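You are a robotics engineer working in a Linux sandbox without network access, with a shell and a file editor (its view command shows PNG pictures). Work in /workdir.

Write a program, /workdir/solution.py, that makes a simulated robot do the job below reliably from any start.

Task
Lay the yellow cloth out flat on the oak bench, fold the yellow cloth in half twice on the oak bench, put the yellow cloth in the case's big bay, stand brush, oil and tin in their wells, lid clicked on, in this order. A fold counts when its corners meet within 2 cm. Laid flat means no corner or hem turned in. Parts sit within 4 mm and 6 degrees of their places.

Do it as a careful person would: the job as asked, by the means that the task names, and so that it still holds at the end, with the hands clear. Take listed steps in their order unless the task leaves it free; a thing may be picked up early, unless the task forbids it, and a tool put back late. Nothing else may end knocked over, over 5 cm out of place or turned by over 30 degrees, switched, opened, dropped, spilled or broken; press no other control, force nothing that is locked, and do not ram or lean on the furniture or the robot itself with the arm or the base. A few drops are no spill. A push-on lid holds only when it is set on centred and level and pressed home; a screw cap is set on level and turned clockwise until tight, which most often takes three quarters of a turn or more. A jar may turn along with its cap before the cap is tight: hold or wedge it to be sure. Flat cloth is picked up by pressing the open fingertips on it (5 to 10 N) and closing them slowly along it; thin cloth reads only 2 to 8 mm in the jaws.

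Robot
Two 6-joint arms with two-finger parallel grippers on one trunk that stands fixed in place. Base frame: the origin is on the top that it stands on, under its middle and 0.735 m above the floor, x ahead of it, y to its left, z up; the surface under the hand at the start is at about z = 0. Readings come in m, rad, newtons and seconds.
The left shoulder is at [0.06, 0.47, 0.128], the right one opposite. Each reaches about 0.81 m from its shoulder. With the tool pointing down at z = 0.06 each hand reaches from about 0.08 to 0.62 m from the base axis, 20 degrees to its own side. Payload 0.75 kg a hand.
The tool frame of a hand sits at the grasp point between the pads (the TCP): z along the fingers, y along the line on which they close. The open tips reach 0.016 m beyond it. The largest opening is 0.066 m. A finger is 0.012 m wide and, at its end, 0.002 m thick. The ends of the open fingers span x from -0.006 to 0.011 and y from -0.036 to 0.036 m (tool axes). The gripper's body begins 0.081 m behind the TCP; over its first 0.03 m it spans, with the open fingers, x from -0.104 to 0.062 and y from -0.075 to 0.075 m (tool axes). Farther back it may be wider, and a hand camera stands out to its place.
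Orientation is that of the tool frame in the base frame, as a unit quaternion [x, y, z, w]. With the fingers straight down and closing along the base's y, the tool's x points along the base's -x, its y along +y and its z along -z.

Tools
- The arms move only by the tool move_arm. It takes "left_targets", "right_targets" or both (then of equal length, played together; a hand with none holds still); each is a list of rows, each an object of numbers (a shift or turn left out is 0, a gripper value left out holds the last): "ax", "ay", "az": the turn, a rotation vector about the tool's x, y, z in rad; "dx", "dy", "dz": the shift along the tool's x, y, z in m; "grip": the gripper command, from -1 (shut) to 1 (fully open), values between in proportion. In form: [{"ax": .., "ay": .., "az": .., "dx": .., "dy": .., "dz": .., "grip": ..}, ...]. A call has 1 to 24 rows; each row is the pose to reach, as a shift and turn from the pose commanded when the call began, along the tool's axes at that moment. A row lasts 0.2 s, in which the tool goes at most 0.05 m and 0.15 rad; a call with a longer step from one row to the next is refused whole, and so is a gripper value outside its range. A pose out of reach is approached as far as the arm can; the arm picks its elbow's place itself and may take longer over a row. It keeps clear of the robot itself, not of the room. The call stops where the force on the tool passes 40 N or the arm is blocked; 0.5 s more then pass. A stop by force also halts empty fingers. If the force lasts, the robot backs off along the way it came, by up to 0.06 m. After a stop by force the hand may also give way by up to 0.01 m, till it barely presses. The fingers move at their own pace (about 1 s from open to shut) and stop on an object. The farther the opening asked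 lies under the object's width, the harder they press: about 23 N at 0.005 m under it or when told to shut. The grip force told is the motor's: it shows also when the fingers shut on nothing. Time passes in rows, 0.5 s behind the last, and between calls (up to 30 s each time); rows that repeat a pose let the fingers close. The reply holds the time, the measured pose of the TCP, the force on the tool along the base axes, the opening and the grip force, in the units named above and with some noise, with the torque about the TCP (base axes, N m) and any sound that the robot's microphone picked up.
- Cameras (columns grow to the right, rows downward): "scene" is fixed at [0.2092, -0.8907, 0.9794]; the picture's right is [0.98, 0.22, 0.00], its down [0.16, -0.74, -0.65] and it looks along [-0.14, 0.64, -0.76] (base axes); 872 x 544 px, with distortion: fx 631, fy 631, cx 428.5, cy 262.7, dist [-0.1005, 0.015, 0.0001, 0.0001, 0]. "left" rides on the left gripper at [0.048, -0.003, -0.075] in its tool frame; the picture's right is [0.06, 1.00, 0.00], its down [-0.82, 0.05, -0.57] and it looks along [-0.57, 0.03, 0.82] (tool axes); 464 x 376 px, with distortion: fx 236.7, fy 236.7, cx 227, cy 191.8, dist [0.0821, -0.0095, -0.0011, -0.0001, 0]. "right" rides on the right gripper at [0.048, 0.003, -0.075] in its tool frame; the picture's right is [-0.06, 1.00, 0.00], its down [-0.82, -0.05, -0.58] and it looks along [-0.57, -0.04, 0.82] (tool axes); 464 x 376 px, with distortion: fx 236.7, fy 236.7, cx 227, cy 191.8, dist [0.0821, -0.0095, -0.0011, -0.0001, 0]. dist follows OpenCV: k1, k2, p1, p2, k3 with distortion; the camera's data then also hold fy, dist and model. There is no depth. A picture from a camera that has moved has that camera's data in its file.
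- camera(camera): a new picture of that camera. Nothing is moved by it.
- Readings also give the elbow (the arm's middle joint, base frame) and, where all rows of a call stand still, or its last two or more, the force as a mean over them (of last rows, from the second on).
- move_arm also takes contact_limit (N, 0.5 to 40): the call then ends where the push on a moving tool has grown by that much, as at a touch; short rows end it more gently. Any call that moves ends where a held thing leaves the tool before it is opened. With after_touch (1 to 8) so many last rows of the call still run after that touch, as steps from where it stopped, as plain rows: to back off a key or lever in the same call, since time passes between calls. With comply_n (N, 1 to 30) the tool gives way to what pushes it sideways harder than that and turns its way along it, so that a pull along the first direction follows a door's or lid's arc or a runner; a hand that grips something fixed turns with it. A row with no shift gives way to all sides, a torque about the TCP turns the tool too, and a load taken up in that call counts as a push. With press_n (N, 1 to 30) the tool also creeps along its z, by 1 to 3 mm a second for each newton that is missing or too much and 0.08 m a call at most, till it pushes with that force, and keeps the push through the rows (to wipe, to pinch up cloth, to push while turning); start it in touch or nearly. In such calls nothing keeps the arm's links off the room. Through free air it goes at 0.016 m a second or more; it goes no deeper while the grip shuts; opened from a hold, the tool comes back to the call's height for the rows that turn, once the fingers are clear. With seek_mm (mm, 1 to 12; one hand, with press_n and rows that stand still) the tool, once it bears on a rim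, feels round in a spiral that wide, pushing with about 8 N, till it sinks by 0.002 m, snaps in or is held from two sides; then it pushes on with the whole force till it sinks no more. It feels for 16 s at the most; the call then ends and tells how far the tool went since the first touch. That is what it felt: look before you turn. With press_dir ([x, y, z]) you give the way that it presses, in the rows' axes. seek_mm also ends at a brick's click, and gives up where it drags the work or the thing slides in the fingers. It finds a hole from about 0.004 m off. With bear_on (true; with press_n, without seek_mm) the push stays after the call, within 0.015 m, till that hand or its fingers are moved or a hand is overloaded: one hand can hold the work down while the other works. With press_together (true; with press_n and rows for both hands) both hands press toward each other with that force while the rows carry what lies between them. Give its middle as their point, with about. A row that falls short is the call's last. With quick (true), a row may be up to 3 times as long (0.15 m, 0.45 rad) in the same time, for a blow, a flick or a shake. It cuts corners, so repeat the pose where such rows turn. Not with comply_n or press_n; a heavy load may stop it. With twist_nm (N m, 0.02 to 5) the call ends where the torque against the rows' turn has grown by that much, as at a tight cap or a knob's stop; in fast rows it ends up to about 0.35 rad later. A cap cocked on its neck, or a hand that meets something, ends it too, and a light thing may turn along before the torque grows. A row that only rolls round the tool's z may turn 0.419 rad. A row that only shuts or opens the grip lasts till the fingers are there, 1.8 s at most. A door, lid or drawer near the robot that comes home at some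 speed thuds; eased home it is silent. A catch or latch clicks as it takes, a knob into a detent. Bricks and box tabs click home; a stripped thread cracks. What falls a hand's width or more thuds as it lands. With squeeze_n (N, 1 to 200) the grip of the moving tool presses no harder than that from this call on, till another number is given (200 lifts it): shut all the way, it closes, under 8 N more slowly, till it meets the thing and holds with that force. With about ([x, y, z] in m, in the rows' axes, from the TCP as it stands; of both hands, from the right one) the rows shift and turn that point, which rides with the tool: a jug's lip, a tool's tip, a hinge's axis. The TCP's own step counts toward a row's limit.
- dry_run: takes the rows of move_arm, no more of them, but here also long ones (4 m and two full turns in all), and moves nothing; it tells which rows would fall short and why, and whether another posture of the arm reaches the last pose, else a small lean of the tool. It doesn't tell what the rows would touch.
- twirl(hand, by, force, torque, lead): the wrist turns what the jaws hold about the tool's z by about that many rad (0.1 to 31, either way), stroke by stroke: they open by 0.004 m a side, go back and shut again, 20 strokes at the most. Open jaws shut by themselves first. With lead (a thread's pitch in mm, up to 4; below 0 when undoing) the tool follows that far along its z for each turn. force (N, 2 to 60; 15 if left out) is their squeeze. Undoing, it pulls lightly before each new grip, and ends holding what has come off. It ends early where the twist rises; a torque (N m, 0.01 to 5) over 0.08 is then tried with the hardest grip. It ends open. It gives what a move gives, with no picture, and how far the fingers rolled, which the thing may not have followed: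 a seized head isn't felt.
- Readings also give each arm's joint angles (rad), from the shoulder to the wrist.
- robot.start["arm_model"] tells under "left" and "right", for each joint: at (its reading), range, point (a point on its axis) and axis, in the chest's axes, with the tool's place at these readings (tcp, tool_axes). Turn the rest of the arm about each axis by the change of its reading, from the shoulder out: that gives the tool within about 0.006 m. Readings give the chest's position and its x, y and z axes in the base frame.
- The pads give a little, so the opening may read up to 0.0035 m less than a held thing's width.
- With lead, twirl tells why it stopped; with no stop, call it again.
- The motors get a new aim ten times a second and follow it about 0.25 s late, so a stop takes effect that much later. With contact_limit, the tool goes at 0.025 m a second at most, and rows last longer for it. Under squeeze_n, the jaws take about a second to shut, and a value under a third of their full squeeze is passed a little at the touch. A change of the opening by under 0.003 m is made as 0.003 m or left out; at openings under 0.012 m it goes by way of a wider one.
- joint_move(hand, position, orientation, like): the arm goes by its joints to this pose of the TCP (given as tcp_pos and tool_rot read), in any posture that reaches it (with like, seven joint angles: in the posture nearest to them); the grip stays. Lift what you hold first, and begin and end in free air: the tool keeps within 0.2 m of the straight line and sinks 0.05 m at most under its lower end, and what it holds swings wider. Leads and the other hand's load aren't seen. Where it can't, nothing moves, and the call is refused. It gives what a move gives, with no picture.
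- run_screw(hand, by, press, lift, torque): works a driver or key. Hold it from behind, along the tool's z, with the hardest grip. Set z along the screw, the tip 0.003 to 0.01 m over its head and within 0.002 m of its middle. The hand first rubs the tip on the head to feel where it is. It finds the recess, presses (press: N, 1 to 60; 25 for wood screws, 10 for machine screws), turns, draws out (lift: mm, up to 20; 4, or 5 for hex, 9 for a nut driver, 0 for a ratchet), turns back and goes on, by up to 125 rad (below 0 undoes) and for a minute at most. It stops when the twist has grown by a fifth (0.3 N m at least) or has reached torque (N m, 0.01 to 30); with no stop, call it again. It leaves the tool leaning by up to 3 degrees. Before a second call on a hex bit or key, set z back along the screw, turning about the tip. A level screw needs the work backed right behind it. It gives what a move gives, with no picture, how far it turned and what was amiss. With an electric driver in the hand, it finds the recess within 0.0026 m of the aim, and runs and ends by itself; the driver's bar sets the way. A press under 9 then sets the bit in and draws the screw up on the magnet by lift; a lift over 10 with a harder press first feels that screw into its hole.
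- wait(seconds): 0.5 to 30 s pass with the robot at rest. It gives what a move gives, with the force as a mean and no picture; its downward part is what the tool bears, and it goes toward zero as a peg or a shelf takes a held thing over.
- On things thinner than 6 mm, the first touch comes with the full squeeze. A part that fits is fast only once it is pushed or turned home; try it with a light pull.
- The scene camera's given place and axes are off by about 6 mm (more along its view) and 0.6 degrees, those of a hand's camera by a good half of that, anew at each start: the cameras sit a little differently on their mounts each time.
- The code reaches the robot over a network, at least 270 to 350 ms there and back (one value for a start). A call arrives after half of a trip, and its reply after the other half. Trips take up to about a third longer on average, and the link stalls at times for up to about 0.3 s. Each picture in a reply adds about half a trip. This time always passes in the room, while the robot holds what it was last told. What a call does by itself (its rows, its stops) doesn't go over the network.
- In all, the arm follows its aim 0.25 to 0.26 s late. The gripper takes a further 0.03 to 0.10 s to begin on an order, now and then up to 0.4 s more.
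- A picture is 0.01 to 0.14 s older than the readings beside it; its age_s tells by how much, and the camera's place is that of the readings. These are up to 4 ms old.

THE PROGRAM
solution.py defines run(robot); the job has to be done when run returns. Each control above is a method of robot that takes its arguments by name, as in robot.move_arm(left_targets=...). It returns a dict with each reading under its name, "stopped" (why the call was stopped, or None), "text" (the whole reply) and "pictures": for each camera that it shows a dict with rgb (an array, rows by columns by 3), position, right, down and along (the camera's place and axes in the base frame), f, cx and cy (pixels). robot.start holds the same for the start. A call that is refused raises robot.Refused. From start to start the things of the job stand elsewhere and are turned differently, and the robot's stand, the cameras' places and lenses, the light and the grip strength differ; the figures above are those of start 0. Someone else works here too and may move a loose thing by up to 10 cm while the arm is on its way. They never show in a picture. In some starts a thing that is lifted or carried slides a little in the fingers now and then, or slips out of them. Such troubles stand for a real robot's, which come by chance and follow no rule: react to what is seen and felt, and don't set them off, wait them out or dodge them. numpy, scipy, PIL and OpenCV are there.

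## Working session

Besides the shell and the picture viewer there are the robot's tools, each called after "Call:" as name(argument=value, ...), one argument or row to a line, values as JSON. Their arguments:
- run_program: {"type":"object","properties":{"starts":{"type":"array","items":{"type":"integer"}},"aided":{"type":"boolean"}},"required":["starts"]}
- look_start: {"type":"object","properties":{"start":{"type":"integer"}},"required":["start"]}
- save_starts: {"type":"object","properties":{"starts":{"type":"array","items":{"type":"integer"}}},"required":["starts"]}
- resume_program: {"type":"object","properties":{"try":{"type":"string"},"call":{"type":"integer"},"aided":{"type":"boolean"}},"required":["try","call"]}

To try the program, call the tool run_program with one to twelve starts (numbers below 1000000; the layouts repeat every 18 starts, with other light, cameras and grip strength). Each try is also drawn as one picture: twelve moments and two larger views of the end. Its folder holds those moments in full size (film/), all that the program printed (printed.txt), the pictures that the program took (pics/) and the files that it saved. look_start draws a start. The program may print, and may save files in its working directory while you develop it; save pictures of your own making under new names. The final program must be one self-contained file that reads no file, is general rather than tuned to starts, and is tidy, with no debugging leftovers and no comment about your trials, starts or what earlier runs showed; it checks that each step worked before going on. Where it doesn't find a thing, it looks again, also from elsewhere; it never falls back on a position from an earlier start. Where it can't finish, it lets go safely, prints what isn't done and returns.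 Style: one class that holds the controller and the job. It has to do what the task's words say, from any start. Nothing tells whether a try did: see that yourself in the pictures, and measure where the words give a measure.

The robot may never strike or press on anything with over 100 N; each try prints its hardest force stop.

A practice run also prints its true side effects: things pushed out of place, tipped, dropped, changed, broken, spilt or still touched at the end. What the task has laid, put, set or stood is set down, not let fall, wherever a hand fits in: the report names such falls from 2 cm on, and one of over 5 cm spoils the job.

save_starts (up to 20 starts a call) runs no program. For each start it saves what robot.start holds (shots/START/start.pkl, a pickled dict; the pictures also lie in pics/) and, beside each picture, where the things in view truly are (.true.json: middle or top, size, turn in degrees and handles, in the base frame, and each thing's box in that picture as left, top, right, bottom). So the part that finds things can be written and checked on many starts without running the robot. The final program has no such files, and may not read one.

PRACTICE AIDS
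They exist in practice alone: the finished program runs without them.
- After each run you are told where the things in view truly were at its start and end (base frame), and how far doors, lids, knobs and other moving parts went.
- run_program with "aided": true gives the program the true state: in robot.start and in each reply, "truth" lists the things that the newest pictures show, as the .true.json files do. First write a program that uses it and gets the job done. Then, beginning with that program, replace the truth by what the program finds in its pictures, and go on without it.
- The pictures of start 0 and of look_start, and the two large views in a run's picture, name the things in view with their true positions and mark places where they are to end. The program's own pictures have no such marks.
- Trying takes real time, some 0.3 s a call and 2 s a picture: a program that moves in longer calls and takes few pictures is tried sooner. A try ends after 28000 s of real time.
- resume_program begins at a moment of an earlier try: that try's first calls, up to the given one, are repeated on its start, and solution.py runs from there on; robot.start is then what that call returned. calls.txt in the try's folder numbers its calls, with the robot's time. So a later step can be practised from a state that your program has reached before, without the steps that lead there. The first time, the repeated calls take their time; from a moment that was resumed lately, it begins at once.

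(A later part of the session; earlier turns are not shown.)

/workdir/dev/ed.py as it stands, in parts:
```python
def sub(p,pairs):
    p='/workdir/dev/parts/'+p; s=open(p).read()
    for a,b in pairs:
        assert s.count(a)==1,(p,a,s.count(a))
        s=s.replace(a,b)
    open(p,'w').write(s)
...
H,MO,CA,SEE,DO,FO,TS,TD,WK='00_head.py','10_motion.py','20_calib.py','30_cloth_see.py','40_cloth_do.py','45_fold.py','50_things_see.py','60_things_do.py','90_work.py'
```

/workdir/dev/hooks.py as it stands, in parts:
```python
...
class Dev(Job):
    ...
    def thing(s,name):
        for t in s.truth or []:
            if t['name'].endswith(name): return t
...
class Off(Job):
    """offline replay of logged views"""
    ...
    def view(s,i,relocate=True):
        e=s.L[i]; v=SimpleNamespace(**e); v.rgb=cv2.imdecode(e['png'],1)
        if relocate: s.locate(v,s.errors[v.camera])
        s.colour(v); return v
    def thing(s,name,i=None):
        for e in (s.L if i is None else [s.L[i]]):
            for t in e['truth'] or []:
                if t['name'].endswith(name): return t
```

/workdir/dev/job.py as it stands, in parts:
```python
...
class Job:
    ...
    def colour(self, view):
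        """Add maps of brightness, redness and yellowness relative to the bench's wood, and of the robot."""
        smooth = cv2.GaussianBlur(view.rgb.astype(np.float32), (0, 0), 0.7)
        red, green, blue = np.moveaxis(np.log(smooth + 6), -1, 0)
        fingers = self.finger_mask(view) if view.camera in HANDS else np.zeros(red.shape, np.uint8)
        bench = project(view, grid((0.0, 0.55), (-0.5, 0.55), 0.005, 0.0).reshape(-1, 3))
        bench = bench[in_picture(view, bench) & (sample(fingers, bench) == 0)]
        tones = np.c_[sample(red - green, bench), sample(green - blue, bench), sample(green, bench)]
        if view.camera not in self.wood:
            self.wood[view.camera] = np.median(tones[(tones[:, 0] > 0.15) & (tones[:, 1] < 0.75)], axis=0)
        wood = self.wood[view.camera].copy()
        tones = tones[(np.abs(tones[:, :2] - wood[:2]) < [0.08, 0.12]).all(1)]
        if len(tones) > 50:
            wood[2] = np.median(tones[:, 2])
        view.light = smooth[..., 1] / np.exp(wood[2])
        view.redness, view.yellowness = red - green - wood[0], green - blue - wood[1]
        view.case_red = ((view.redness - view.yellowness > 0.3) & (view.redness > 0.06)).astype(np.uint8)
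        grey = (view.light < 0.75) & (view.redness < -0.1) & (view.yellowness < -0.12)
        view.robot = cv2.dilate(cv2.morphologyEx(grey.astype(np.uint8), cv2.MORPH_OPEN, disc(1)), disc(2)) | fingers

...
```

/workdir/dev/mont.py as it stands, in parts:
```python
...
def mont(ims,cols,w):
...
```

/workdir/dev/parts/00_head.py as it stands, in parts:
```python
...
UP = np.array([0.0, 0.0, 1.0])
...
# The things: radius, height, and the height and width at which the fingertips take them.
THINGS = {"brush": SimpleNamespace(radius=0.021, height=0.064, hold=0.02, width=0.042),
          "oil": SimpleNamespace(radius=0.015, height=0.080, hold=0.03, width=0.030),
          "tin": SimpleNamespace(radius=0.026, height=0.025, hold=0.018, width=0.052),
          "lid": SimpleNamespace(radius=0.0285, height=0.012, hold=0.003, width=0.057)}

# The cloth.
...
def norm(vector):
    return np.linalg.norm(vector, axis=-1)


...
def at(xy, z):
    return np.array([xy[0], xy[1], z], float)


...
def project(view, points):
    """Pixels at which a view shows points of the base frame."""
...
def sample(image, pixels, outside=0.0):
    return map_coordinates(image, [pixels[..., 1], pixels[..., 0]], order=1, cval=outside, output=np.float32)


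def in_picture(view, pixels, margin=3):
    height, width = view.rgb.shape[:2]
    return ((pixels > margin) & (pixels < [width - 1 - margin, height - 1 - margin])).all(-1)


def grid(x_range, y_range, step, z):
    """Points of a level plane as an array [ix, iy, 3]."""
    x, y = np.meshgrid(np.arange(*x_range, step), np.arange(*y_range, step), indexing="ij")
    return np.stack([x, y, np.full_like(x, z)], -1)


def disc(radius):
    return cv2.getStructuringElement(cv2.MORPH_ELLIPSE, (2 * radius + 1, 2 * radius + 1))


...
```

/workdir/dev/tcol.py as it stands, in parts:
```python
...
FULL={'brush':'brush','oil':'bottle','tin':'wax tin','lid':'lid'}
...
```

```bash
cd /workdir; cat dev/parts/45_fold.py; cat dev/hooks.py dev/exp4.py dev/tcol.py
```

```text
    # ------------------------------------------------------------------ folding

    def plan_first_fold(self, box):
        """How the hands take the two far corners of the flat cloth, or None."""
        ends = [box.tips[np.argmax(box.tips @ [1, side])] for side in (1, -1)]
        inward = heading(ends[0] - ends[1]) + np.pi / 2
        plans = [(0.8 * (left + right), self.plan_bites([cloth_tip(ends[0], inward + np.pi / 4 + left),
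                                                         cloth_tip(ends[1], inward - np.pi / 4 - right)], (1, -1)))
                 for left, right in product((0.0, 0.25, 0.5), repeat=2)]
        return min((plan for plan in plans if plan[1]), key=lambda plan: plan[0] + plan[1].cost, default=(0, None))[1]

    def plan_second_fold(self, box):
        """How the hands take the right end of the folded strip, at its open corners and at its fold; or None."""
        far, near = (np.argmax(box.tips @ way) for way in ([1, -1], [-1, -1]))
        inward = heading(box.corners[far] - box.corners[near]) + np.pi / 2
        plans = [(0.8 * (left + right), self.plan_bites([cloth_tip(box.tips[far], inward + 0.65 + left, layers=2),
                                                         cloth_tip(box.tips[near], inward - 0.7 + right, layers=2)], (1, -1)))
                 for left, right in product((0.0, 0.2), (0.0, 0.25))]
        return min((plan for plan in plans if plan[1]), key=lambda plan: plan[0] + plan[1].cost, default=(0, None))[1]

    def corner_ahead(self, view, side, line, z):
        """The left (`side` 1) or right (-1) corner of the cloth that lies on the bench beyond x = `line`, or None."""
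        cloth = self.map_cloth([view], z)
        if cloth is None or (cloth.outline[:, 0] > line).sum() < 30:
            return None
        reach = np.where(cloth.outline[:, 0] > line, cloth.outline @ [1.0, side], -np.inf)
        corner = cloth.outline[reach.argmax()]
        around = project(view, edge_ring(at(corner, z), 0.006, 12)[0])
        seen = in_picture(view, around).all() and sample(view.robot, around).max() < 0.5
        angle = tip_angles(cloth.outline, 14)[reach.argmax()]
        self.note("corner", view.camera, side, corner, seen, angle)
        return corner if seen and angle < 2.5 else None

    def lay_lower_half(self, fold, yaws):
        """Draw the hanging cloth backwards over the bench; returns its trailing corners if they lie well."""
        looking = {"left": -fold.looking, "right": fold.looking}
        stages = [(0.37, 0.34, 0.0), (0.32, 0.3, 0.0), (0.25, 0.27, 0.0), (0.18, 0.25, 0.3), (0.09, 0.205, 0.7),
                  (0.0, 0.15, 1.0), (0.035, 0.14, 1.0)]
        self.move_pair(*[self.pair(np.add(fold.back, [x, 0.0]), fold.span, z,
                                   {hand: yaws[hand] + share * (looking[hand] - yaws[hand]) for hand in HANDS},
                                   lean=np.array([0.2 * share, 0.0])) for x, z, share in stages], step=0.02)
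        self.call("wait", seconds=0.5)
        views = [self.look(hand) for hand in HANDS]
        self.gaps('half')
        sighted = [[self.corner_ahead(view, side, fold.back[0] + 0.1, LAYER * fold.layers) for view in views[::side]]
                   for side in (1, -1)]
        for left, right in product(*sighted):
            if left is not None and right is not None and abs(norm(left - right) - fold.width) < 0.025:
                return np.array([left, right])
        return None

    def took_all(self, bites):
        """Raise the pinched edge to see that no layer stays on the bench; if one does, put the edge back."""
        left, right = bites.left, bites.right
        middle, yaws = (left.grip + right.grip) / 2, {"left": left.yaw, "right": right.yaw}
        span, angle = norm(left.grip - right.grip), heading(left.grip - right.grip)
        inward = along(angle + np.pi / 2)
        self.move_pair(self.pair(middle + 0.025 * inward, span, 0.06, yaws, angle), step=0.015)
        self.C("raised")
        if self.holds_cloth(*HANDS) and not self.left_behind("left", left) and not self.left_behind("right", right):
            return True
        self.move_pair(*[self.pair(middle, span, z, yaws, angle) for z in (0.03, 0.012)], step=0.015)
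        self.let_go_flat(left.layers, -inward, CORNER_SPOTS)
        return False

    def fold(self, fold, bites):
        """Hang the cloth from an edge, lay its lower half down backwards and its upper half forwards onto it.

        Returns the corners beneath, which the held ones were put on, or None.
        """
        if not self.take(bites):
            return None
        if fold.layers > 1 and not self.took_all(bites):
            return None
        swing = wrap(np.pi / 2 - heading(bites.left.grip - bites.right.grip))
        yaws = {"left": bites.left.yaw + swing, "right": bites.right.yaw + swing}
        self.hang(bites, np.add(fold.back, [0.3, 0.0]), fold.span, yaws)
        self.gaps('hang')
        for tries_left in (2, 1, 0):
            corners = self.lay_lower_half(fold, yaws)
            if corners is not None or not tries_left or not self.holds_cloth(*HANDS):
                break
            self.move_pair(*[self.pair(np.add(fold.back, [x, 0.0]), fold.span, z, yaws) for x, z in ((0.12, 0.28), (0.25, 0.35))])
        if corners is None or not self.holds_cloth(*HANDS):
            self.move_pair(self.pair(np.add(fold.back, [0.0, 0.0]), fold.span, 0.012, yaws), step=0.02)
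            self.let_go(*HANDS)
            return None
        angle = heading(corners[0] - corners[1])
        forward = along(angle - np.pi / 2)
        start = np.add(fold.back, [0.035, 0.0])
        target = corners[0] - fold.inset[0] * forward - (fold.inset[1] + fold.span / 2) * along(angle)
        turned = {hand: yaw + angle - np.pi / 2 for hand, yaw in yaws.items()}
        self.move_pair(*[self.pair(start + share * (target - start), fold.span, z, turned,
                                   np.pi / 2 + min(1, 2 * share) * (angle - np.pi / 2))
                         for share, z in ((0.35, 0.125), (0.6, 0.1), (0.82, 0.06), (0.96, 0.03))], step=0.02)
        self.move_pair(self.pair(target, fold.span, 0.008 + 2 * LAYER * fold.layers, turned, angle), step=0.01)
        self.gaps('down'); self.st('left'); self.st('right')
        held = self.holds_cloth(*HANDS)
        self.let_go_flat(2 * fold.layers, forward, CORNER_SPOTS)
        self.gaps('folded')
        return corners if held else None

    def count_folds(self, cloth, box):
        """How often the cloth lies folded, going by its outline; None unless it is flat or neatly folded."""
        if box is None:
            return None
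        short, long = sorted((box.sides[::2], box.sides[1::2]), key=sum)
        if short.min() > 0.29 and cloth.area > 0.089 and box.bulge < 0.012:
            return 0 if (box.blunt < np.where(box.points < 2.05, 0.028, 0.016)).all() else None
        if long.min() > 0.29 and 0.135 < short.min() and short.max() < 0.175 and box.bulge < 0.014:
            return 1
        if box.sides.min() > 0.13 and box.sides.max() < 0.185 and box.bulge < 0.02:
            return 2
        return None

    def fold_cloth(self):
        """Lay the cloth flat and fold it twice, starting over where a fold has gone wrong; returns its outline."""
        made, spot = None, None
        for _ in range(ROUNDS):
            cloth = self.survey_cloth(spot, 0.003 + LAYER * (made or 0))
            box = self.fit_box(cloth)
            seen = self.count_folds(cloth, box)
            self.state_log(cloth, box, seen, made)
            made = seen if seen in (0, made) else None
            if made == 2:
                return box
            bites = None if made is None else (self.plan_first_fold, self.plan_second_fold)[made](box)
            if bites:
                made += self.fold(FOLDS[made], bites) is not None
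                self.last_round = SimpleNamespace(points=[np.add(FOLDS[0].back, [0.05, y]) for y in (-0.15, 0.15)], edge=True, area=1.0)
                spot = np.add(FOLDS[made == 2].back, [0.11, 0.0])
                continue
            plan = self.choose_spread(cloth)
            self.maps[-1]["tips"] = plan and plan.tips
            if plan is None:
                raise Unfinished("the cloth lies where the hands cannot take it")
            self.spread(cloth, plan)
            made, spot = None, CLOTH_SPOT
        raise Unfinished("the cloth could not be laid flat and folded")

    def stow(self, box):
        """Draw the folded cloth by the middle of its right edge over the case's wall into the bay."""
        hand = "right"
        far, near = (box.corners[np.argmax(box.corners @ way)] for way in ([1, -1], [-1, -1]))
        inward = heading(far - near) + np.pi / 2
        bite = self.plan_bite(hand, cloth_tip((far + near) / 2, inward, layers=4, pointed=False), -1)
        self.park("left")
        if bite is None or not self.pinch(hand, bite):
            self.let_go(hand)
            return
        self.go(hand, (at(bite.grip + 0.015 * along(inward), 0.055), bite.rotation), step=0.015)
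        self.gaps('raised')
        self.left_behind(hand, bite)
        start, goal = bite.grip, self.from_case(BAY_MIDDLE + [0.0, -0.045, 0.0])[:2]
        swing = wrap(self.case[2] + np.pi / 2 - inward)
        tips = [(at(start + [min(1, 2 * share), share] * (goal - start), z), min(1, 2 * share))
                for share, z in ((0.1, 0.06), (0.5, 0.06), (0.75, 0.055), (0.92, 0.04), (1.0, 0.02))]
        self.go(hand, *[(tip, self.upright(hand, tip, bite.yaw + share * swing)) for tip, share in tips], step=0.012)
        self.gaps('in')
        self.let_go(hand)
        self.gaps('bay')
import sys,time,pickle,copy,traceback,os; sys.path.insert(0,'/workdir/dev')
from job import *
import job as J
np.set_printoptions(precision=4, suppress=True, linewidth=170)
class Dev(Job):
    """logging wrapper: log.txt, log.pkl (views), checkpoints ck_<call>.pkl"""
    def __init__(s,robot,resume=None):
        if resume:
            s.__dict__.update(pickle.load(open(resume,'rb'))); s.robot=robot
            if 'left_tcp_pos' in robot.start: s.reading=robot.start
        else:
            s.n=0; s.truth=robot.start.get('truth'); s.start0=robot.start; Job.__init__(s,robot)
        s.views=[]; s.t0=time.time(); s.f=open('log.txt','w',buffering=1); s.tag=''
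    def say(s,*a): print(f"[{s.n} t={s.reading['clock']:.0f} rt={time.time()-s.t0:.0f}]",*a,file=s.f)
    def note(s,*a): s.say(*a)
    def call(s,control,**k):
        s.n+=1; r=Job.call(s,control,**k)
        if r.get('truth'): s.truth=r['truth']
        if control!='camera':
            ex=[l[:150] for l in r['text'].split('\n') if not l.startswith(('left_','right_','chest','clock','left joints','right joints'))]
            if ex: s.say('   !',ex)
        return r
    def thing(s,name):
        for t in s.truth or []:
            if t['name'].endswith(name): return t
    def look(s,camera):
        v=Job.look(s,camera); cl=s.thing('cloth')
        e={k:x for k,x in v.__dict__.items() if k in('camera','dist','lens','given','angles','opening','pos','rot','tool')}
        e.update(png=cv2.imencode('.png',v.rgb)[1],tag=s.tag or sys._getframe(1).f_code.co_name,truth=s.truth,n=s.n); s.views.append(e)
        s.say(f'  pic {len(s.views)-1} {camera} {e["tag"]}',(cl['own_corners'],cl['lies_open']) if cl else ''); s.tag=''
        return v
    def pic(s,camera,tag=''): s.tag=tag or '-'; return s.look(camera)
    def st(s,h,tag=''):
        r=s.reading; p=s.pose(h)[0]; s.say(tag,h,p,'off',((p-s.arms[h].goal[0])*1e3).round(1),'F',r[h+'_force'],'open',r[h+'_opening'],r[h+'_grip_force'])
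    def cal(s):
        """cached calibration"""
        import hashlib
        key=hashlib.md5(np.round(s.start0['pictures']['scene']['position'],4).tobytes()+np.round(s.start0['left_tcp_pos'],2).tobytes()).hexdigest()[:8]
        f=f'/workdir/cache/{key}.pkl'
        if os.path.exists(f):
            s.__dict__.update(pickle.load(open(f,'rb')))
            for h in HANDS: s.sync(h)
            s.park(*HANDS)
        else:
            s.calibrate()
            s.say([(x.view.camera[0],len(x.points),round(float(np.sqrt(np.mean(s.misfit(x,s.case,None)**2))),1)) for x in s.sightings if x.thing=='case'])
            for x in s.sightings:
                for k in ('rgb','light','redness','yellowness','case_red','robot'): x.view.__dict__.pop(k,None)
            pickle.dump({k:getattr(s,k) for k in ('errors','case','wood','sightings')},open(f,'wb'))
            s.park(*HANDS)
        s.say('case',s.case); [s.say(k,(v*1e3).round(0)) for k,v in s.errors.items()]
    def state(s):
        d={k:v for k,v in s.__dict__.items() if k not in('robot','views','f','t0')}
        return d
    def ck(s,tag=''):
        pickle.dump(s.state(),open(f'ck_{s.n}.pkl','wb')); s.say('CHECKPOINT',tag,s.n)
    def finish(s):
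        d=s.state(); d['sightings']=[]
        pickle.dump(dict(views=s.views,state=d),open('log.pkl','wb')); s.say('END')
def launch(cls,robot,resume=None):
    s=cls(robot,resume)
    try: s.work()
    except Exception: traceback.print_exc(file=s.f); print(traceback.format_exc()[-600:])
    finally: s.finish()
class Off(Job):
    """offline replay of logged views"""
    def __init__(s,run):
        L=pickle.load(open(f'/workdir/runs/{run}/log.pkl','rb')); s.__dict__.update(L['state']); s.L=L['views']
    def note(s,*a): print(*a)
    def view(s,i,relocate=True):
        e=s.L[i]; v=SimpleNamespace(**e); v.rgb=cv2.imdecode(e['png'],1)
        if relocate: s.locate(v,s.errors[v.camera])
        s.colour(v); return v
    def thing(s,name,i=None):
        for e in (s.L if i is None else [s.L[i]]):
            for t in e['truth'] or []:
                if t['name'].endswith(name): return t
from exp import *
import re
def here(): return int(re.search(r'start(\d+)',os.getcwd()).group(1)) if 'start' in os.getcwd() else -1
FULL={'brush':'brush','oil':'bottle','tin':'wax tin','lid':'lid'}
mm=lambda a:np.round(np.asarray(a)*1e3).astype(int).tolist()
class M(Dev):
    C=Base.C; T=Base.T
    def __init__(s,*a):
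        Dev.__init__(s,*a); s.maps=[]; s.i0=0
    def gaps(s,tag):
        T=s.T(); s.C(tag); s.say('GAPS',tag,[(i,j,int(norm(T[i]-T[j])*1e3)) for i,j in combinations(range(4),2) if norm(T[i]-T[j])<0.12])
    def survey_cloth(s,*a,**k):
        s.i0=len(s.views); return Dev.survey_cloth(s,*a,**k)
    def state_log(s,cl,b,seen,made):
        s.gaps('survey'); s.say('STATE seen',seen,'made',made,'area',round(cl.area,4),'open',s.thing('cloth')['lies_open'],b and (mm(b.sides),mm(b.bulge),mm(b.blunt),b.points.round(1).tolist()))
        s.maps.append(dict(views=range(s.i0,len(s.views)),tips=None,truth=s.T(),tag=f'{seen}')); s.made=made; s.ck('survey')
    def tr(s,name):
        t=s.thing(FULL[name])
        if t: s.__dict__.setdefault('last',{})[name]=t
        return s.last[name]
    def tt(s,name,hand,goal=None):
        t=s.tr(name); f=at(t['centre'],t['foot_top_z'][0]); tip,R=s.pose(hand)
        s.say('   TRUE',name,(f*1e3).round(),'tilt',t['tilt'],'model-true',((tip+R@s.held-f)*1e3).round(1),'' if goal is None else ('true-goal',((f-goal)*1e3).round(1)))
    def true_feet(s):
        for n in THINGS:
            try: t=s.tr(n); s.feet[n]=at(t['centre'],0)
            except Exception: s.say('no truth',n)
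class N(M):
    def old(s,run,n):
        o=Off(run); m=[m for m in o.maps if o.L[m['views'][-1]]['n']==n][0]
        cl=s.map_cloth([o.view(i) for i in m['views']],0.003+LAYER*(s.made or 0)); return cl,s.fit_box(cl)
    def slow_pinch(s,hand,bite,force=8,stages=(0.0,.3,.55,.8,1.0)):
        s.travel(hand, at(bite.spot, 0.0) - 0.06 * bite.rotation[:, 2], bite.rotation, OPEN, height=0.09)
        s.aim_bite(bite, s.sight_tip(hand,bite), bite.layers)
        spot, rotation, opening = bite.spot, bite.rotation, bite.opening
        s.go(hand, *[(at(spot, z), rotation, opening) for z in (0.035, 0.006 + LAYER * bite.layers)], step=0.008)
        last=0
        for st in stages:
            position, axes = s.arms[hand].command
            shares=np.zeros(4) if st==0 else np.linspace(last,st,4)[1:]
            s.send({hand: [(position + (share-last) * at(bite.grip - spot, 0.0), axes, (1 - share) * opening) for share in shares]}, press_n=force, press_dir=s.press_way(hand),bear_on=True)
            last=st; s.st(hand,f'stage {st}'); s.C(); s.pic(hand,f'{st}')
        for z in (0.025,0.06,0.12):
            s.go(hand,(at(bite.grip+0.3*(z-.025)*along(bite.inward),z),rotation),step=0.02); s.C(f'z{z}'); s.pic(hand,f'z{z}')
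    def edge_trial(s,hand,point,inward,sense,opening=0.06,outside=0.008,roll=0.06,force=8,pics=True,lift=0.09):
        tip=cloth_tip(np.array(point),inward,2,False,opening); tip.outside=outside
        b=s.plan_bite(hand,tip,sense); s.make_room(other(hand),(at(b.spot,.05),b.rotation))
        s.travel(hand, at(b.spot, 0.06), b.rotation, OPEN, height=0.09)
        s.aim_bite(b, s.sight_tip(hand,b), 2)
        R=hand_down(b.yaw,b.tilt*along(b.yaw)+roll*along(inward)); s.C('before')
        s.go(hand, *[(at(b.spot, z), R, opening) for z in (0.035, 0.008)], step=0.008)
        position, axes = s.arms[hand].command
        shares = np.r_[np.zeros(4), np.linspace(0, 1, int(opening / 0.007) + 1), np.ones(3)]
        s.send({hand: [(position + share * at(b.grip - b.spot, 0.0), axes, (1 - share) * opening) for share in shares]}, press_n=force, press_dir=s.press_way(hand))
        s.st(hand,f'closed tilt {b.tilt} grip {mm(b.grip)}'); s.C('closed'); pics and s.pic(hand,'closed')
        g=s.pose(hand)[0][:2]
        s.go(hand,(at(g,0.025),R),(at(g+0.025*along(inward),lift),R),step=0.015); s.C('up'); s.pic(hand,'up')
        s.go(hand,(at(g,0.025),R),(at(g,0.01),R),step=0.015)
        s.go(hand,(at(g-0.012*along(inward),0.01),R,0.024),(at(g-0.02*along(inward),0.02),R,0.024),(at(g-0.04*along(inward),0.035),R,0.024),(at(g-0.04*along(inward),0.06),R,OPEN),step=0.006); s.C('released')
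        pics and s.pic(hand,'rel')
    def watch(s,target,tip=(.37,.0,.07),hand='left'):
        tip=np.array(tip); best=max(((min(s.slack(hand,tip,R),.3)-.1*abs(d),R) for d in (0,.3,-.3,.6,-.6) for R in [hand_viewing(tip,np.array(target),heading(np.array(target)-tip)+np.pi+d)]),key=lambda e:e[0])
        best2=max(((min(s.slack(hand,tip,R),.3)-.1*abs(d),R) for d in (0,.3,-.3,.6,-.6) for R in [hand_viewing(tip,np.array(target),heading(np.array(target)-tip)+d)]),key=lambda e:e[0])
        R=best2[1] if best2[0]>0.03 else best[1]
        s.travel(hand,tip,R,OPEN,height=.1)
    def roll_pinch(s,hand,b,h,cap=0.015,force=8,stages=((0,.0),(0,.3),(.3,.6),(.6,1.)),eye='left'):
        s.travel(hand, at(b.spot, 0.06), b.rotation, OPEN, height=0.09)
        s.aim_bite(b, s.sight_tip(hand,b), b.layers); w=b.opening
        def P(share):
            roll=h/np.clip((1-share)*w,cap,w-b.outside-.006)
            return at(b.spot+share*(b.grip-b.spot),0), hand_down(b.yaw,b.tilt*along(b.yaw)+roll*along(b.inward))
        s.go(hand, *[(at(b.spot, z), P(0)[1], w) for z in (0.035, 0.011)], step=0.008)
        for a,e in stages:
            position, axes = s.arms[hand].command; t0,R0=P(a)
            shares=np.r_[np.zeros(4*(a==0)),np.linspace(a,e,int((e-a)*w/.006)+2)[1:],np.ones(4*(e==1))]
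            rows=[(position+(t-R@TIP)-(t0-R0@TIP),R@R0.T@axes,(1-k)*w) for k in shares for t,R in [P(k)]]
            s.send({hand:rows},press_n=force,press_dir=s.press_way(hand),**({'bear_on':True} if e<1 else {}))
            s.st(hand,f'stage {e}'); eye and s.pic(eye,f'{e}'); s.pic(hand,f'{e}')
        s.go(hand,(at(b.grip,0.02),b.rotation),(at(b.grip+0.01*along(b.inward),0.055),b.rotation),step=0.012); s.st(hand,'up'); s.C('up'); eye and s.pic(eye,'up'); s.pic(hand,'up')
from hooks import *
FULL={'brush':'brush','oil':'bottle','tin':'wax tin','lid':'lid'}
RUNS=[f'049_start{k}' for k in (1,2,5,6,8,9,10,11,12,16,17)]
if __name__=='__main__':
  for run in RUNS:
    o=Off(run); out=run[9:]
    idx={e['tag']:i for i,e in enumerate(o.L)}
    def val(tag,name,off):
        v=o.view(idx[tag]); t=o.thing(FULL[name],idx[tag]); f=at(t['centre'],0); w=unit(at((v.pos-f)[:2],0))
        P=np.array([f+w*a+np.cross(UP,w)*b+z*UP for a,b,z in off]); px=project(v,P)
        return ' %5.2f,%5.2f,%4.2f'%tuple(np.median(sample(m,px)) for m in (v.redness,v.yellowness,v.light))
    ring=lambda r,z:[(r*np.cos(a),r*np.sin(a),z) for a in np.arange(12)*np.pi/6]
    out+=' wax'+val('tin0.05','tin',ring(.012,.025))+' blue'+val('lid0.05','lid',ring(.018,.012))+' cap'+val('oil0.05','oil',ring(.003,.08))+' amber'+val('oil0.05','oil',[(.011,b,.056) for b in(-.007,0,.007)])
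    v=o.view(idx['look_down']-1); m=(v.yellowness-v.redness)>.34; out+=' cloth %.2f,%.2f'%(np.median(v.redness[m]),np.median(v.yellowness[m]))
    print(out)
```

```bash
cd /workdir/dev; cat crops.py; cat close.py; cat show.py; cat ed.py; cat build.py; python3 -c "
from tcol import *
o=Off('049_start5'); print([(i,e['camera'],e['tag']) for i,e in enumerate(o.L)]); print(o.L[-1]['truth'])"
```

```text
from hooks import *
from mont import mont
import glob
FULL={'brush':'brush','oil':'bottle','tin':'wax tin','lid':'lid'}
rows=[]
for name in THINGS:
    for run in sys.argv[1].split(','):
        o=Off(run); c=[]
        for i,e in enumerate(o.L):
            t=o.thing(FULL[name],i)
            if not t or e['camera']=='scene': continue
            v=SimpleNamespace(**e); v.rgb=np.zeros((376,464)); p=np.array(t['centre']); px=project(v,p)
            if in_picture(v,px,25) and px[1]<230 and (p-v.pos)@v.rot[:,2]>0.05: c.append((norm(p-v.pos),i,p))
        c.sort(key=lambda e:e[0])
        for d,i,p in ([c[0],c[len(c)*2//3]] if c else []):
            v=o.view(i); u,w=project(v,p); r=int(0.06/d*237)
            im=cv2.getRectSubPix(v.rgb,(2*r,2*r),(float(u),float(w)))[...,::-1]
            rows.append((cv2.resize(im,(180,180),interpolation=cv2.INTER_CUBIC),f'{run[9:]}:{i} {d:.2f}'))
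cv2.imwrite('/workdir/tmp/a.png',mont(rows,8,180))
from hooks import *
from mont import mont
from show import findrun
ims=[]
for run in sys.argv[1].split(','):
  o=Off(findrun(run))
  for i in (eval(sys.argv[4]) if len(sys.argv)>4 else range(len(o.L))):
    if i>=len(o.L): continue
    v=o.view(i); im=v.rgb[...,::-1].copy(); cl=o.thing('cloth',i)
    if v.camera=='scene': continue
    if cl:
      for k,(u,w) in enumerate(project(v,cl['own_corners'])):
        if abs(u)<2000 and abs(w)<2000: cv2.circle(im,(int(u),int(w)),3,(255,0,0),1); cv2.putText(im,str(k),(int(u)+4,int(w)-4),0,.4,(255,0,0),1)
    ims.append((im[0:250,50:410],f'{i} {v.camera} {v.tag}'))
cv2.imwrite('/workdir/tmp/a.png',mont(ims,int(sys.argv[2]),int(sys.argv[3])))
import sys; sys.path.insert(0,'/workdir/dev')
from hooks import *
from mont import mont
import glob
def findrun(r):
    return r if '_' in r else os.path.basename(sorted(glob.glob('/workdir/runs/*_start'+r))[-1])
if __name__=='__main__':
    ims=[]
    for run in sys.argv[1].split(','):
        run=findrun(run); o=Off(run)
        idx=eval(sys.argv[2]) if sys.argv[2]!='all' else range(len(o.L))
        for i in idx:
            if i>=len(o.L) or i<-len(o.L): continue
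            v=o.view(i); im=v.rgb[...,::-1].copy(); cl=o.thing('cloth',i)
            if cl:
                for k,(u,w) in enumerate(project(v,cl['own_corners'])):
                    if abs(u)<2000 and abs(w)<2000: cv2.circle(im,(int(u),int(w)),3,(255,0,0),1); cv2.putText(im,str(k),(int(u)+4,int(w)-4),0,.4,(255,0,0),1)
            if v.camera=='scene':
                u,w=project(v,[0.28,0.03,0.06]); k=v.lens[0,0]/norm(v.pos-[.28,0,0])*.42; W=int(2*k); H=int(W*376/464)
                u=int(np.clip(u-W/2,0,im.shape[1]-W)); w=int(np.clip(w-H/2,0,im.shape[0]-H)); im=im[w:w+H,u:u+W]
            ims.append((im,f"{run.split('start')[1]}:{i%len(o.L)} {v.camera} {v.tag}"))
    cv2.imwrite('/workdir/tmp/a.png',mont(ims,int(sys.argv[3]) if len(sys.argv)>3 else 4,int(sys.argv[4]) if len(sys.argv)>4 else 400))
def sub(p,pairs):
    p='/workdir/dev/parts/'+p; s=open(p).read()
    for a,b in pairs:
        assert s.count(a)==1,(p,a,s.count(a))
        s=s.replace(a,b)
    open(p,'w').write(s)
def between(p,start,end,new):
    p='/workdir/dev/parts/'+p; s=open(p).read(); i=s.index(start); j=s.index(end,i) if end else len(s)
    open(p,'w').write(s[:i]+new+s[j:])
H,MO,CA,SEE,DO,FO,TS,TD,WK='00_head.py','10_motion.py','20_calib.py','30_cloth_see.py','40_cloth_do.py','45_fold.py','50_things_see.py','60_things_do.py','90_work.py'
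import glob
open('/workdir/dev/job.py','w').write(''.join(open(f).read() for f in sorted(glob.glob('/workdir/dev/parts/*.py'))))
[(0, 'left', 'look_down'), (1, 'left', 'look_down'), (2, 'left', 'look_down'), (3, 'left', 'brush0.05'), (4, 'left', 'brush0.0'), (5, 'left', 'oil0.05'), (6, 'left', 'oil0.0'), (7, 'left', 'tin0.05'), (8, 'left', 'tin0.0'), (9, 'left', 'lid0.05'), (10, 'left', 'lid0.0')]
[{'name': 'yellow cloth', 'centre': [0.269, 0.05, 0.014], 'corners': [[0.217, -0.047, 0.011], [0.366, 0.005, 0.013], [0.29, 0.2, 0.002], [0.173, 0.069, 0.011]], 'top_z': 0.061, 'own_corners': [[0.238, 0.076, 0.001], [0.211, -0.003, 0.001], [0.359, 0.028, 0.001], [0.29, 0.2, 0.002]], 'lies_open': 0.33}, {'name': "case's big bay", 'top': [0.287, -0.29, 0.005], 'size': [0.22, 0.214], 'yaw': -90.0}, {'name': 'small wax tin', 'centre': [0.04, 0.143, 0.013], 'size': [0.052, 0.052, 0.025], 'yaw': -170.0, 'tilt': 0, 'foot_top_z': [0.0, 0.025]}, {'name': 'small oil bottle', 'centre': [0.092, 0.254, 0.04], 'size': [0.03, 0.03, 0.08], 'yaw': -79.0, 'tilt': 0, 'foot_top_z': [0.0, 0.08]}, {'name': 'round polish brush', 'centre': [0.123, 0.165, 0.032], 'size': [0.042, 0.042, 0.064], 'yaw': 13.0, 'tilt': 0, 'foot_top_z': [0.0, 0.064]}, {'name': 'small wax tin lid', 'centre': [0.352, 0.395, 0.006], 'size': [0.057, 0.056, 0.012], 'yaw': 38.0, 'tilt': 0, 'foot_top_z': [0.0, 0.012]}, {'name': 'small carton of clasps', 'centre': [0.59, 0.409, 0.029], 'size': [0.062, 0.046, 0.058], 'yaw': -93.0, 'tilt': 0, 'foot_top_z': [0.0, 0.058]}, {'name': 'small carton of toggles', 'centre': [0.59, 0.331, 0.025], 'size': [0.062, 0.046, 0.05], 'yaw': -85.0, 'tilt': 0, 'foot_top_z': [0.0, 0.05]}, {'name': 'small carton of strap ends', 'centre': [0.59, 0.487, 0.033], 'size': [0.062, 0.046, 0.066], 'yaw': -91.0, 'tilt':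 0, 'foot_top_z': [0.0, 0.066]}, {'name': 'small carton of corners', 'centre': [0.59, -0.481, 0.025], 'size': [0.062, 0.046, 0.05], 'yaw': -86.0, 'tilt': 0, 'foot_top_z': [0.0, 0.05]}, {'name': 'small carton of key rings', 'centre': [0.59, 0.565, 0.025], 'size': [0.062, 0.046, 0.05], 'yaw': -86.0, 'tilt': 0, 'foot_top_z': [0.0, 0.05]}, {'name': 'small carton of zip pulls', 'centre': [0.59, -0.403, 0.029], 'size': [0.062, 0.046, 0.058], 'yaw': -90.0, 'tilt': 0, 'foot_top_z': [0.0, 0.058]}, {'name': 'small carton of sliders', 'centre': [0.59, -0.325, 0.033], 'size': [0.062, 0.046, 0.066], 'yaw': -93.0, 'tilt': 0, 'foot_top_z': [0.0, 0.066]}, {'name': 'care case', 'centre': [0.24, -0.29, 0.016], 'size': [0.232, 0.32, 0.032], 'yaw': -90.0, 'tilt': 0, 'foot_top_z': [0.0, 0.032]}]
```

```bash
cd /workdir/dev; python3 show.py 049_start5,049_start9 "[0,1,2,3,5,7,9,10]" 4 420
```

```text
(no output)
```

View /workdir/tmp/a.png

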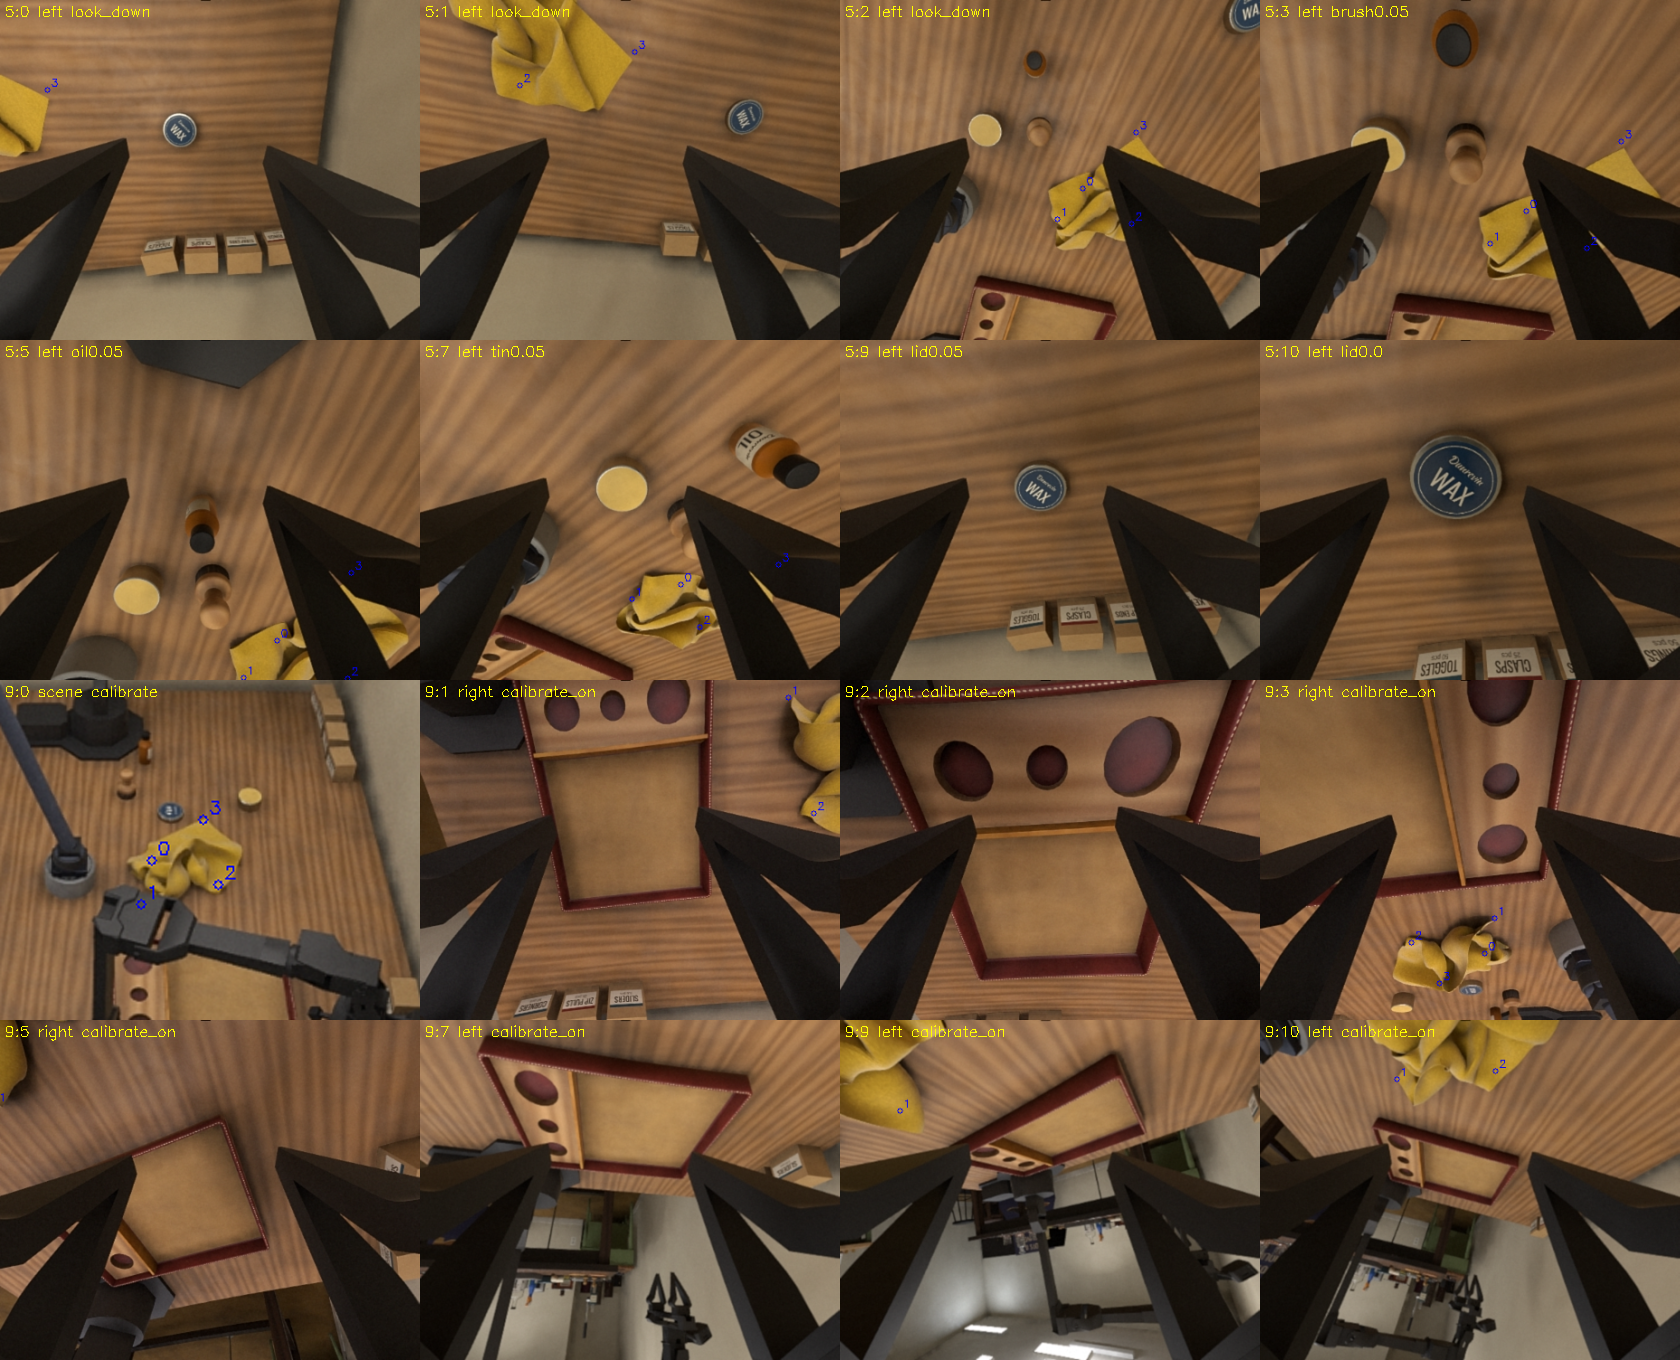

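```bash
cd /workdir/dev; cat > parts/50_things_see.py <<'EOF'

    # ------------------------------------------------------------------ seeing the things

    @staticmethod
    def tone(view, name):
        """How much each pixel has one of the things' tones, from 0 to 1."""
        light, redness, yellowness = view.light, view.redness, view.yellowness
        if name == "wax":
            return ramp(light, 1.0, 1.4) * ramp(yellowness, 0.55, 0.35) * ramp(yellowness - redness, 0.0, 0.12)
        if name == "blue":
            return ramp(redness + yellowness, -0.1, -0.6) * ramp(light, 0.25, 0.45)
        if name == "amber":
            return ramp(redness, 0.02, 0.2) * ramp(yellowness, 0.15, 0.5)
        black = ramp(light, 0.85, 0.3) * ramp(yellowness - redness, 0.6, 0.4)
        return black if name == "black" else 1 - black

    def rate(self, view, name, feet, band):
        """How well a thing that stood at each of these places would match a view, from 0 to 1, and how much of it shows.

        Each rim has to have its tone `band` inside it and not `band` outside it.
        """
        toward = np.arctan2(*(view.pos - feet)[:, 1::-1].T)
        ratings, showing = [], []
        for z, radius, first, last, tone in THINGS[name].rims:
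            image = view.tones.setdefault(tone, None)
            if image is None:
                image = view.tones[tone] = self.tone(view, tone)
            angles = toward[:, None, None] + np.outer([1, -1], np.linspace(first, last, 7))
            outward = np.stack([np.cos(angles), np.sin(angles), 0 * angles], -1)
            inner, outer = (project(view, feet[:, None, None] + z * UP + (radius + way * band) * outward) for way in (-1, 1))
            seen = in_picture(view, outer) & (sample(view.fingers, outer) + sample(view.fingers, inner) == 0)
            ratings.append(((sample(image, inner) - sample(image, outer)) * seen).sum(-1) / np.maximum(seen.sum(-1), 1))
            showing.append(seen.mean(-1))
        ratings, showing = np.hstack(ratings), np.hstack(showing)
        mean = (ratings * showing).sum(1) / np.maximum(showing.sum(1), 0.1)
        return mean, np.where(showing > 0.4, ratings, 1.0).min(1), showing.mean(1)
EOF
python3 - <<'EOF'
from ed import *
sub(H,[('''THINGS = {"brush": SimpleNamespace(radius=0.021, height=0.064, hold=0.02, width=0.042),
          "oil": SimpleNamespace(radius=0.015, height=0.080, hold=0.03, width=0.030),
          "tin": SimpleNamespace(radius=0.026, height=0.025, hold=0.018, width=0.052),
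          "lid": SimpleNamespace(radius=0.0285, height=0.012, hold=0.003, width=0.057)}
''','''# They are known by their level rims: height, radius, the arc that shows (rad, to both sides from the camera), the tone inside.
THINGS = {"tin": SimpleNamespace(radius=0.026, height=0.025, hold=0.018, width=0.052,
                                 rims=((0.025, 0.025, 0.1, 1.45, "wax"), (0.025, 0.025, 1.7, 3.05, "wax"))),
          "lid": SimpleNamespace(radius=0.0285, height=0.012, hold=0.003, width=0.057,
                                 rims=((0.012, 0.027, 0.1, 1.45, "blue"), (0.012, 0.027, 1.7, 3.05, "blue"))),
          "oil": SimpleNamespace(radius=0.015, height=0.080, hold=0.03, width=0.030,
                                 rims=((0.08, 0.0092, 1.7, 3.05, "black"), (0.063, 0.0092, 0.1, 1.45, "black"),
                                       (0.05, 0.015, 1.2, 1.9, "amber"))),
          "brush": SimpleNamespace(radius=0.021, height=0.064, hold=0.04, width=0.026,
                                   rims=((0.014, 0.021, 0.05, 0.6, "bright"), (0.014, 0.021, 0.6, 1.1, "bright"),
                                         (0.0, 0.02, 0.05, 1.0, "black")))}
'''),
('def disc(radius):','''def ramp(values, zero, one):
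    return np.clip((values - zero) / (one - zero), 0, 1)


def disc(radius):''')])
sub(CA,[('''        bench = project(view, grid((0.0, 0.55)''','''        view.fingers, view.tones = fingers, {}
        bench = project(view, grid((0.0, 0.55)''')])
EOF
python3 build.py
cat > tdet.py <<'EOF'
from tcol import *
from mont import mont
ims=[]
for run in sys.argv[1].split(','):
  o=Off('049_start'+run)
  idx={e['tag']:i for i,e in enumerate(o.L)}
  for name,tones in (('brush',['black']),('oil',['black','amber']),('tin',['wax']),('lid',['blue'])):
    i=idx[name+'0.05']; v=o.view(i); t=o.thing(FULL[name],i); p=at(t['centre'],THINGS[name].height/2); u,w=project(v,p); r=int(0.05/norm(p-v.pos)*237)
    crop=lambda im:cv2.resize(cv2.getRectSubPix(im,(2*r,2*r),(float(u),float(w))),(160,160),interpolation=cv2.INTER_CUBIC)
    ims.append((crop(v.rgb)[...,::-1],run))
    for tn in tones: ims.append((np.dstack([np.clip(crop(o.tone(v,tn).astype(np.float32))*255,0,255).astype(np.uint8)]*3),tn))
cv2.imwrite('/workdir/tmp/a.png',mont(ims,9,160))
EOF
python3 tdet.py 1,2,6,8,10,16
```

```text
(no output)
```

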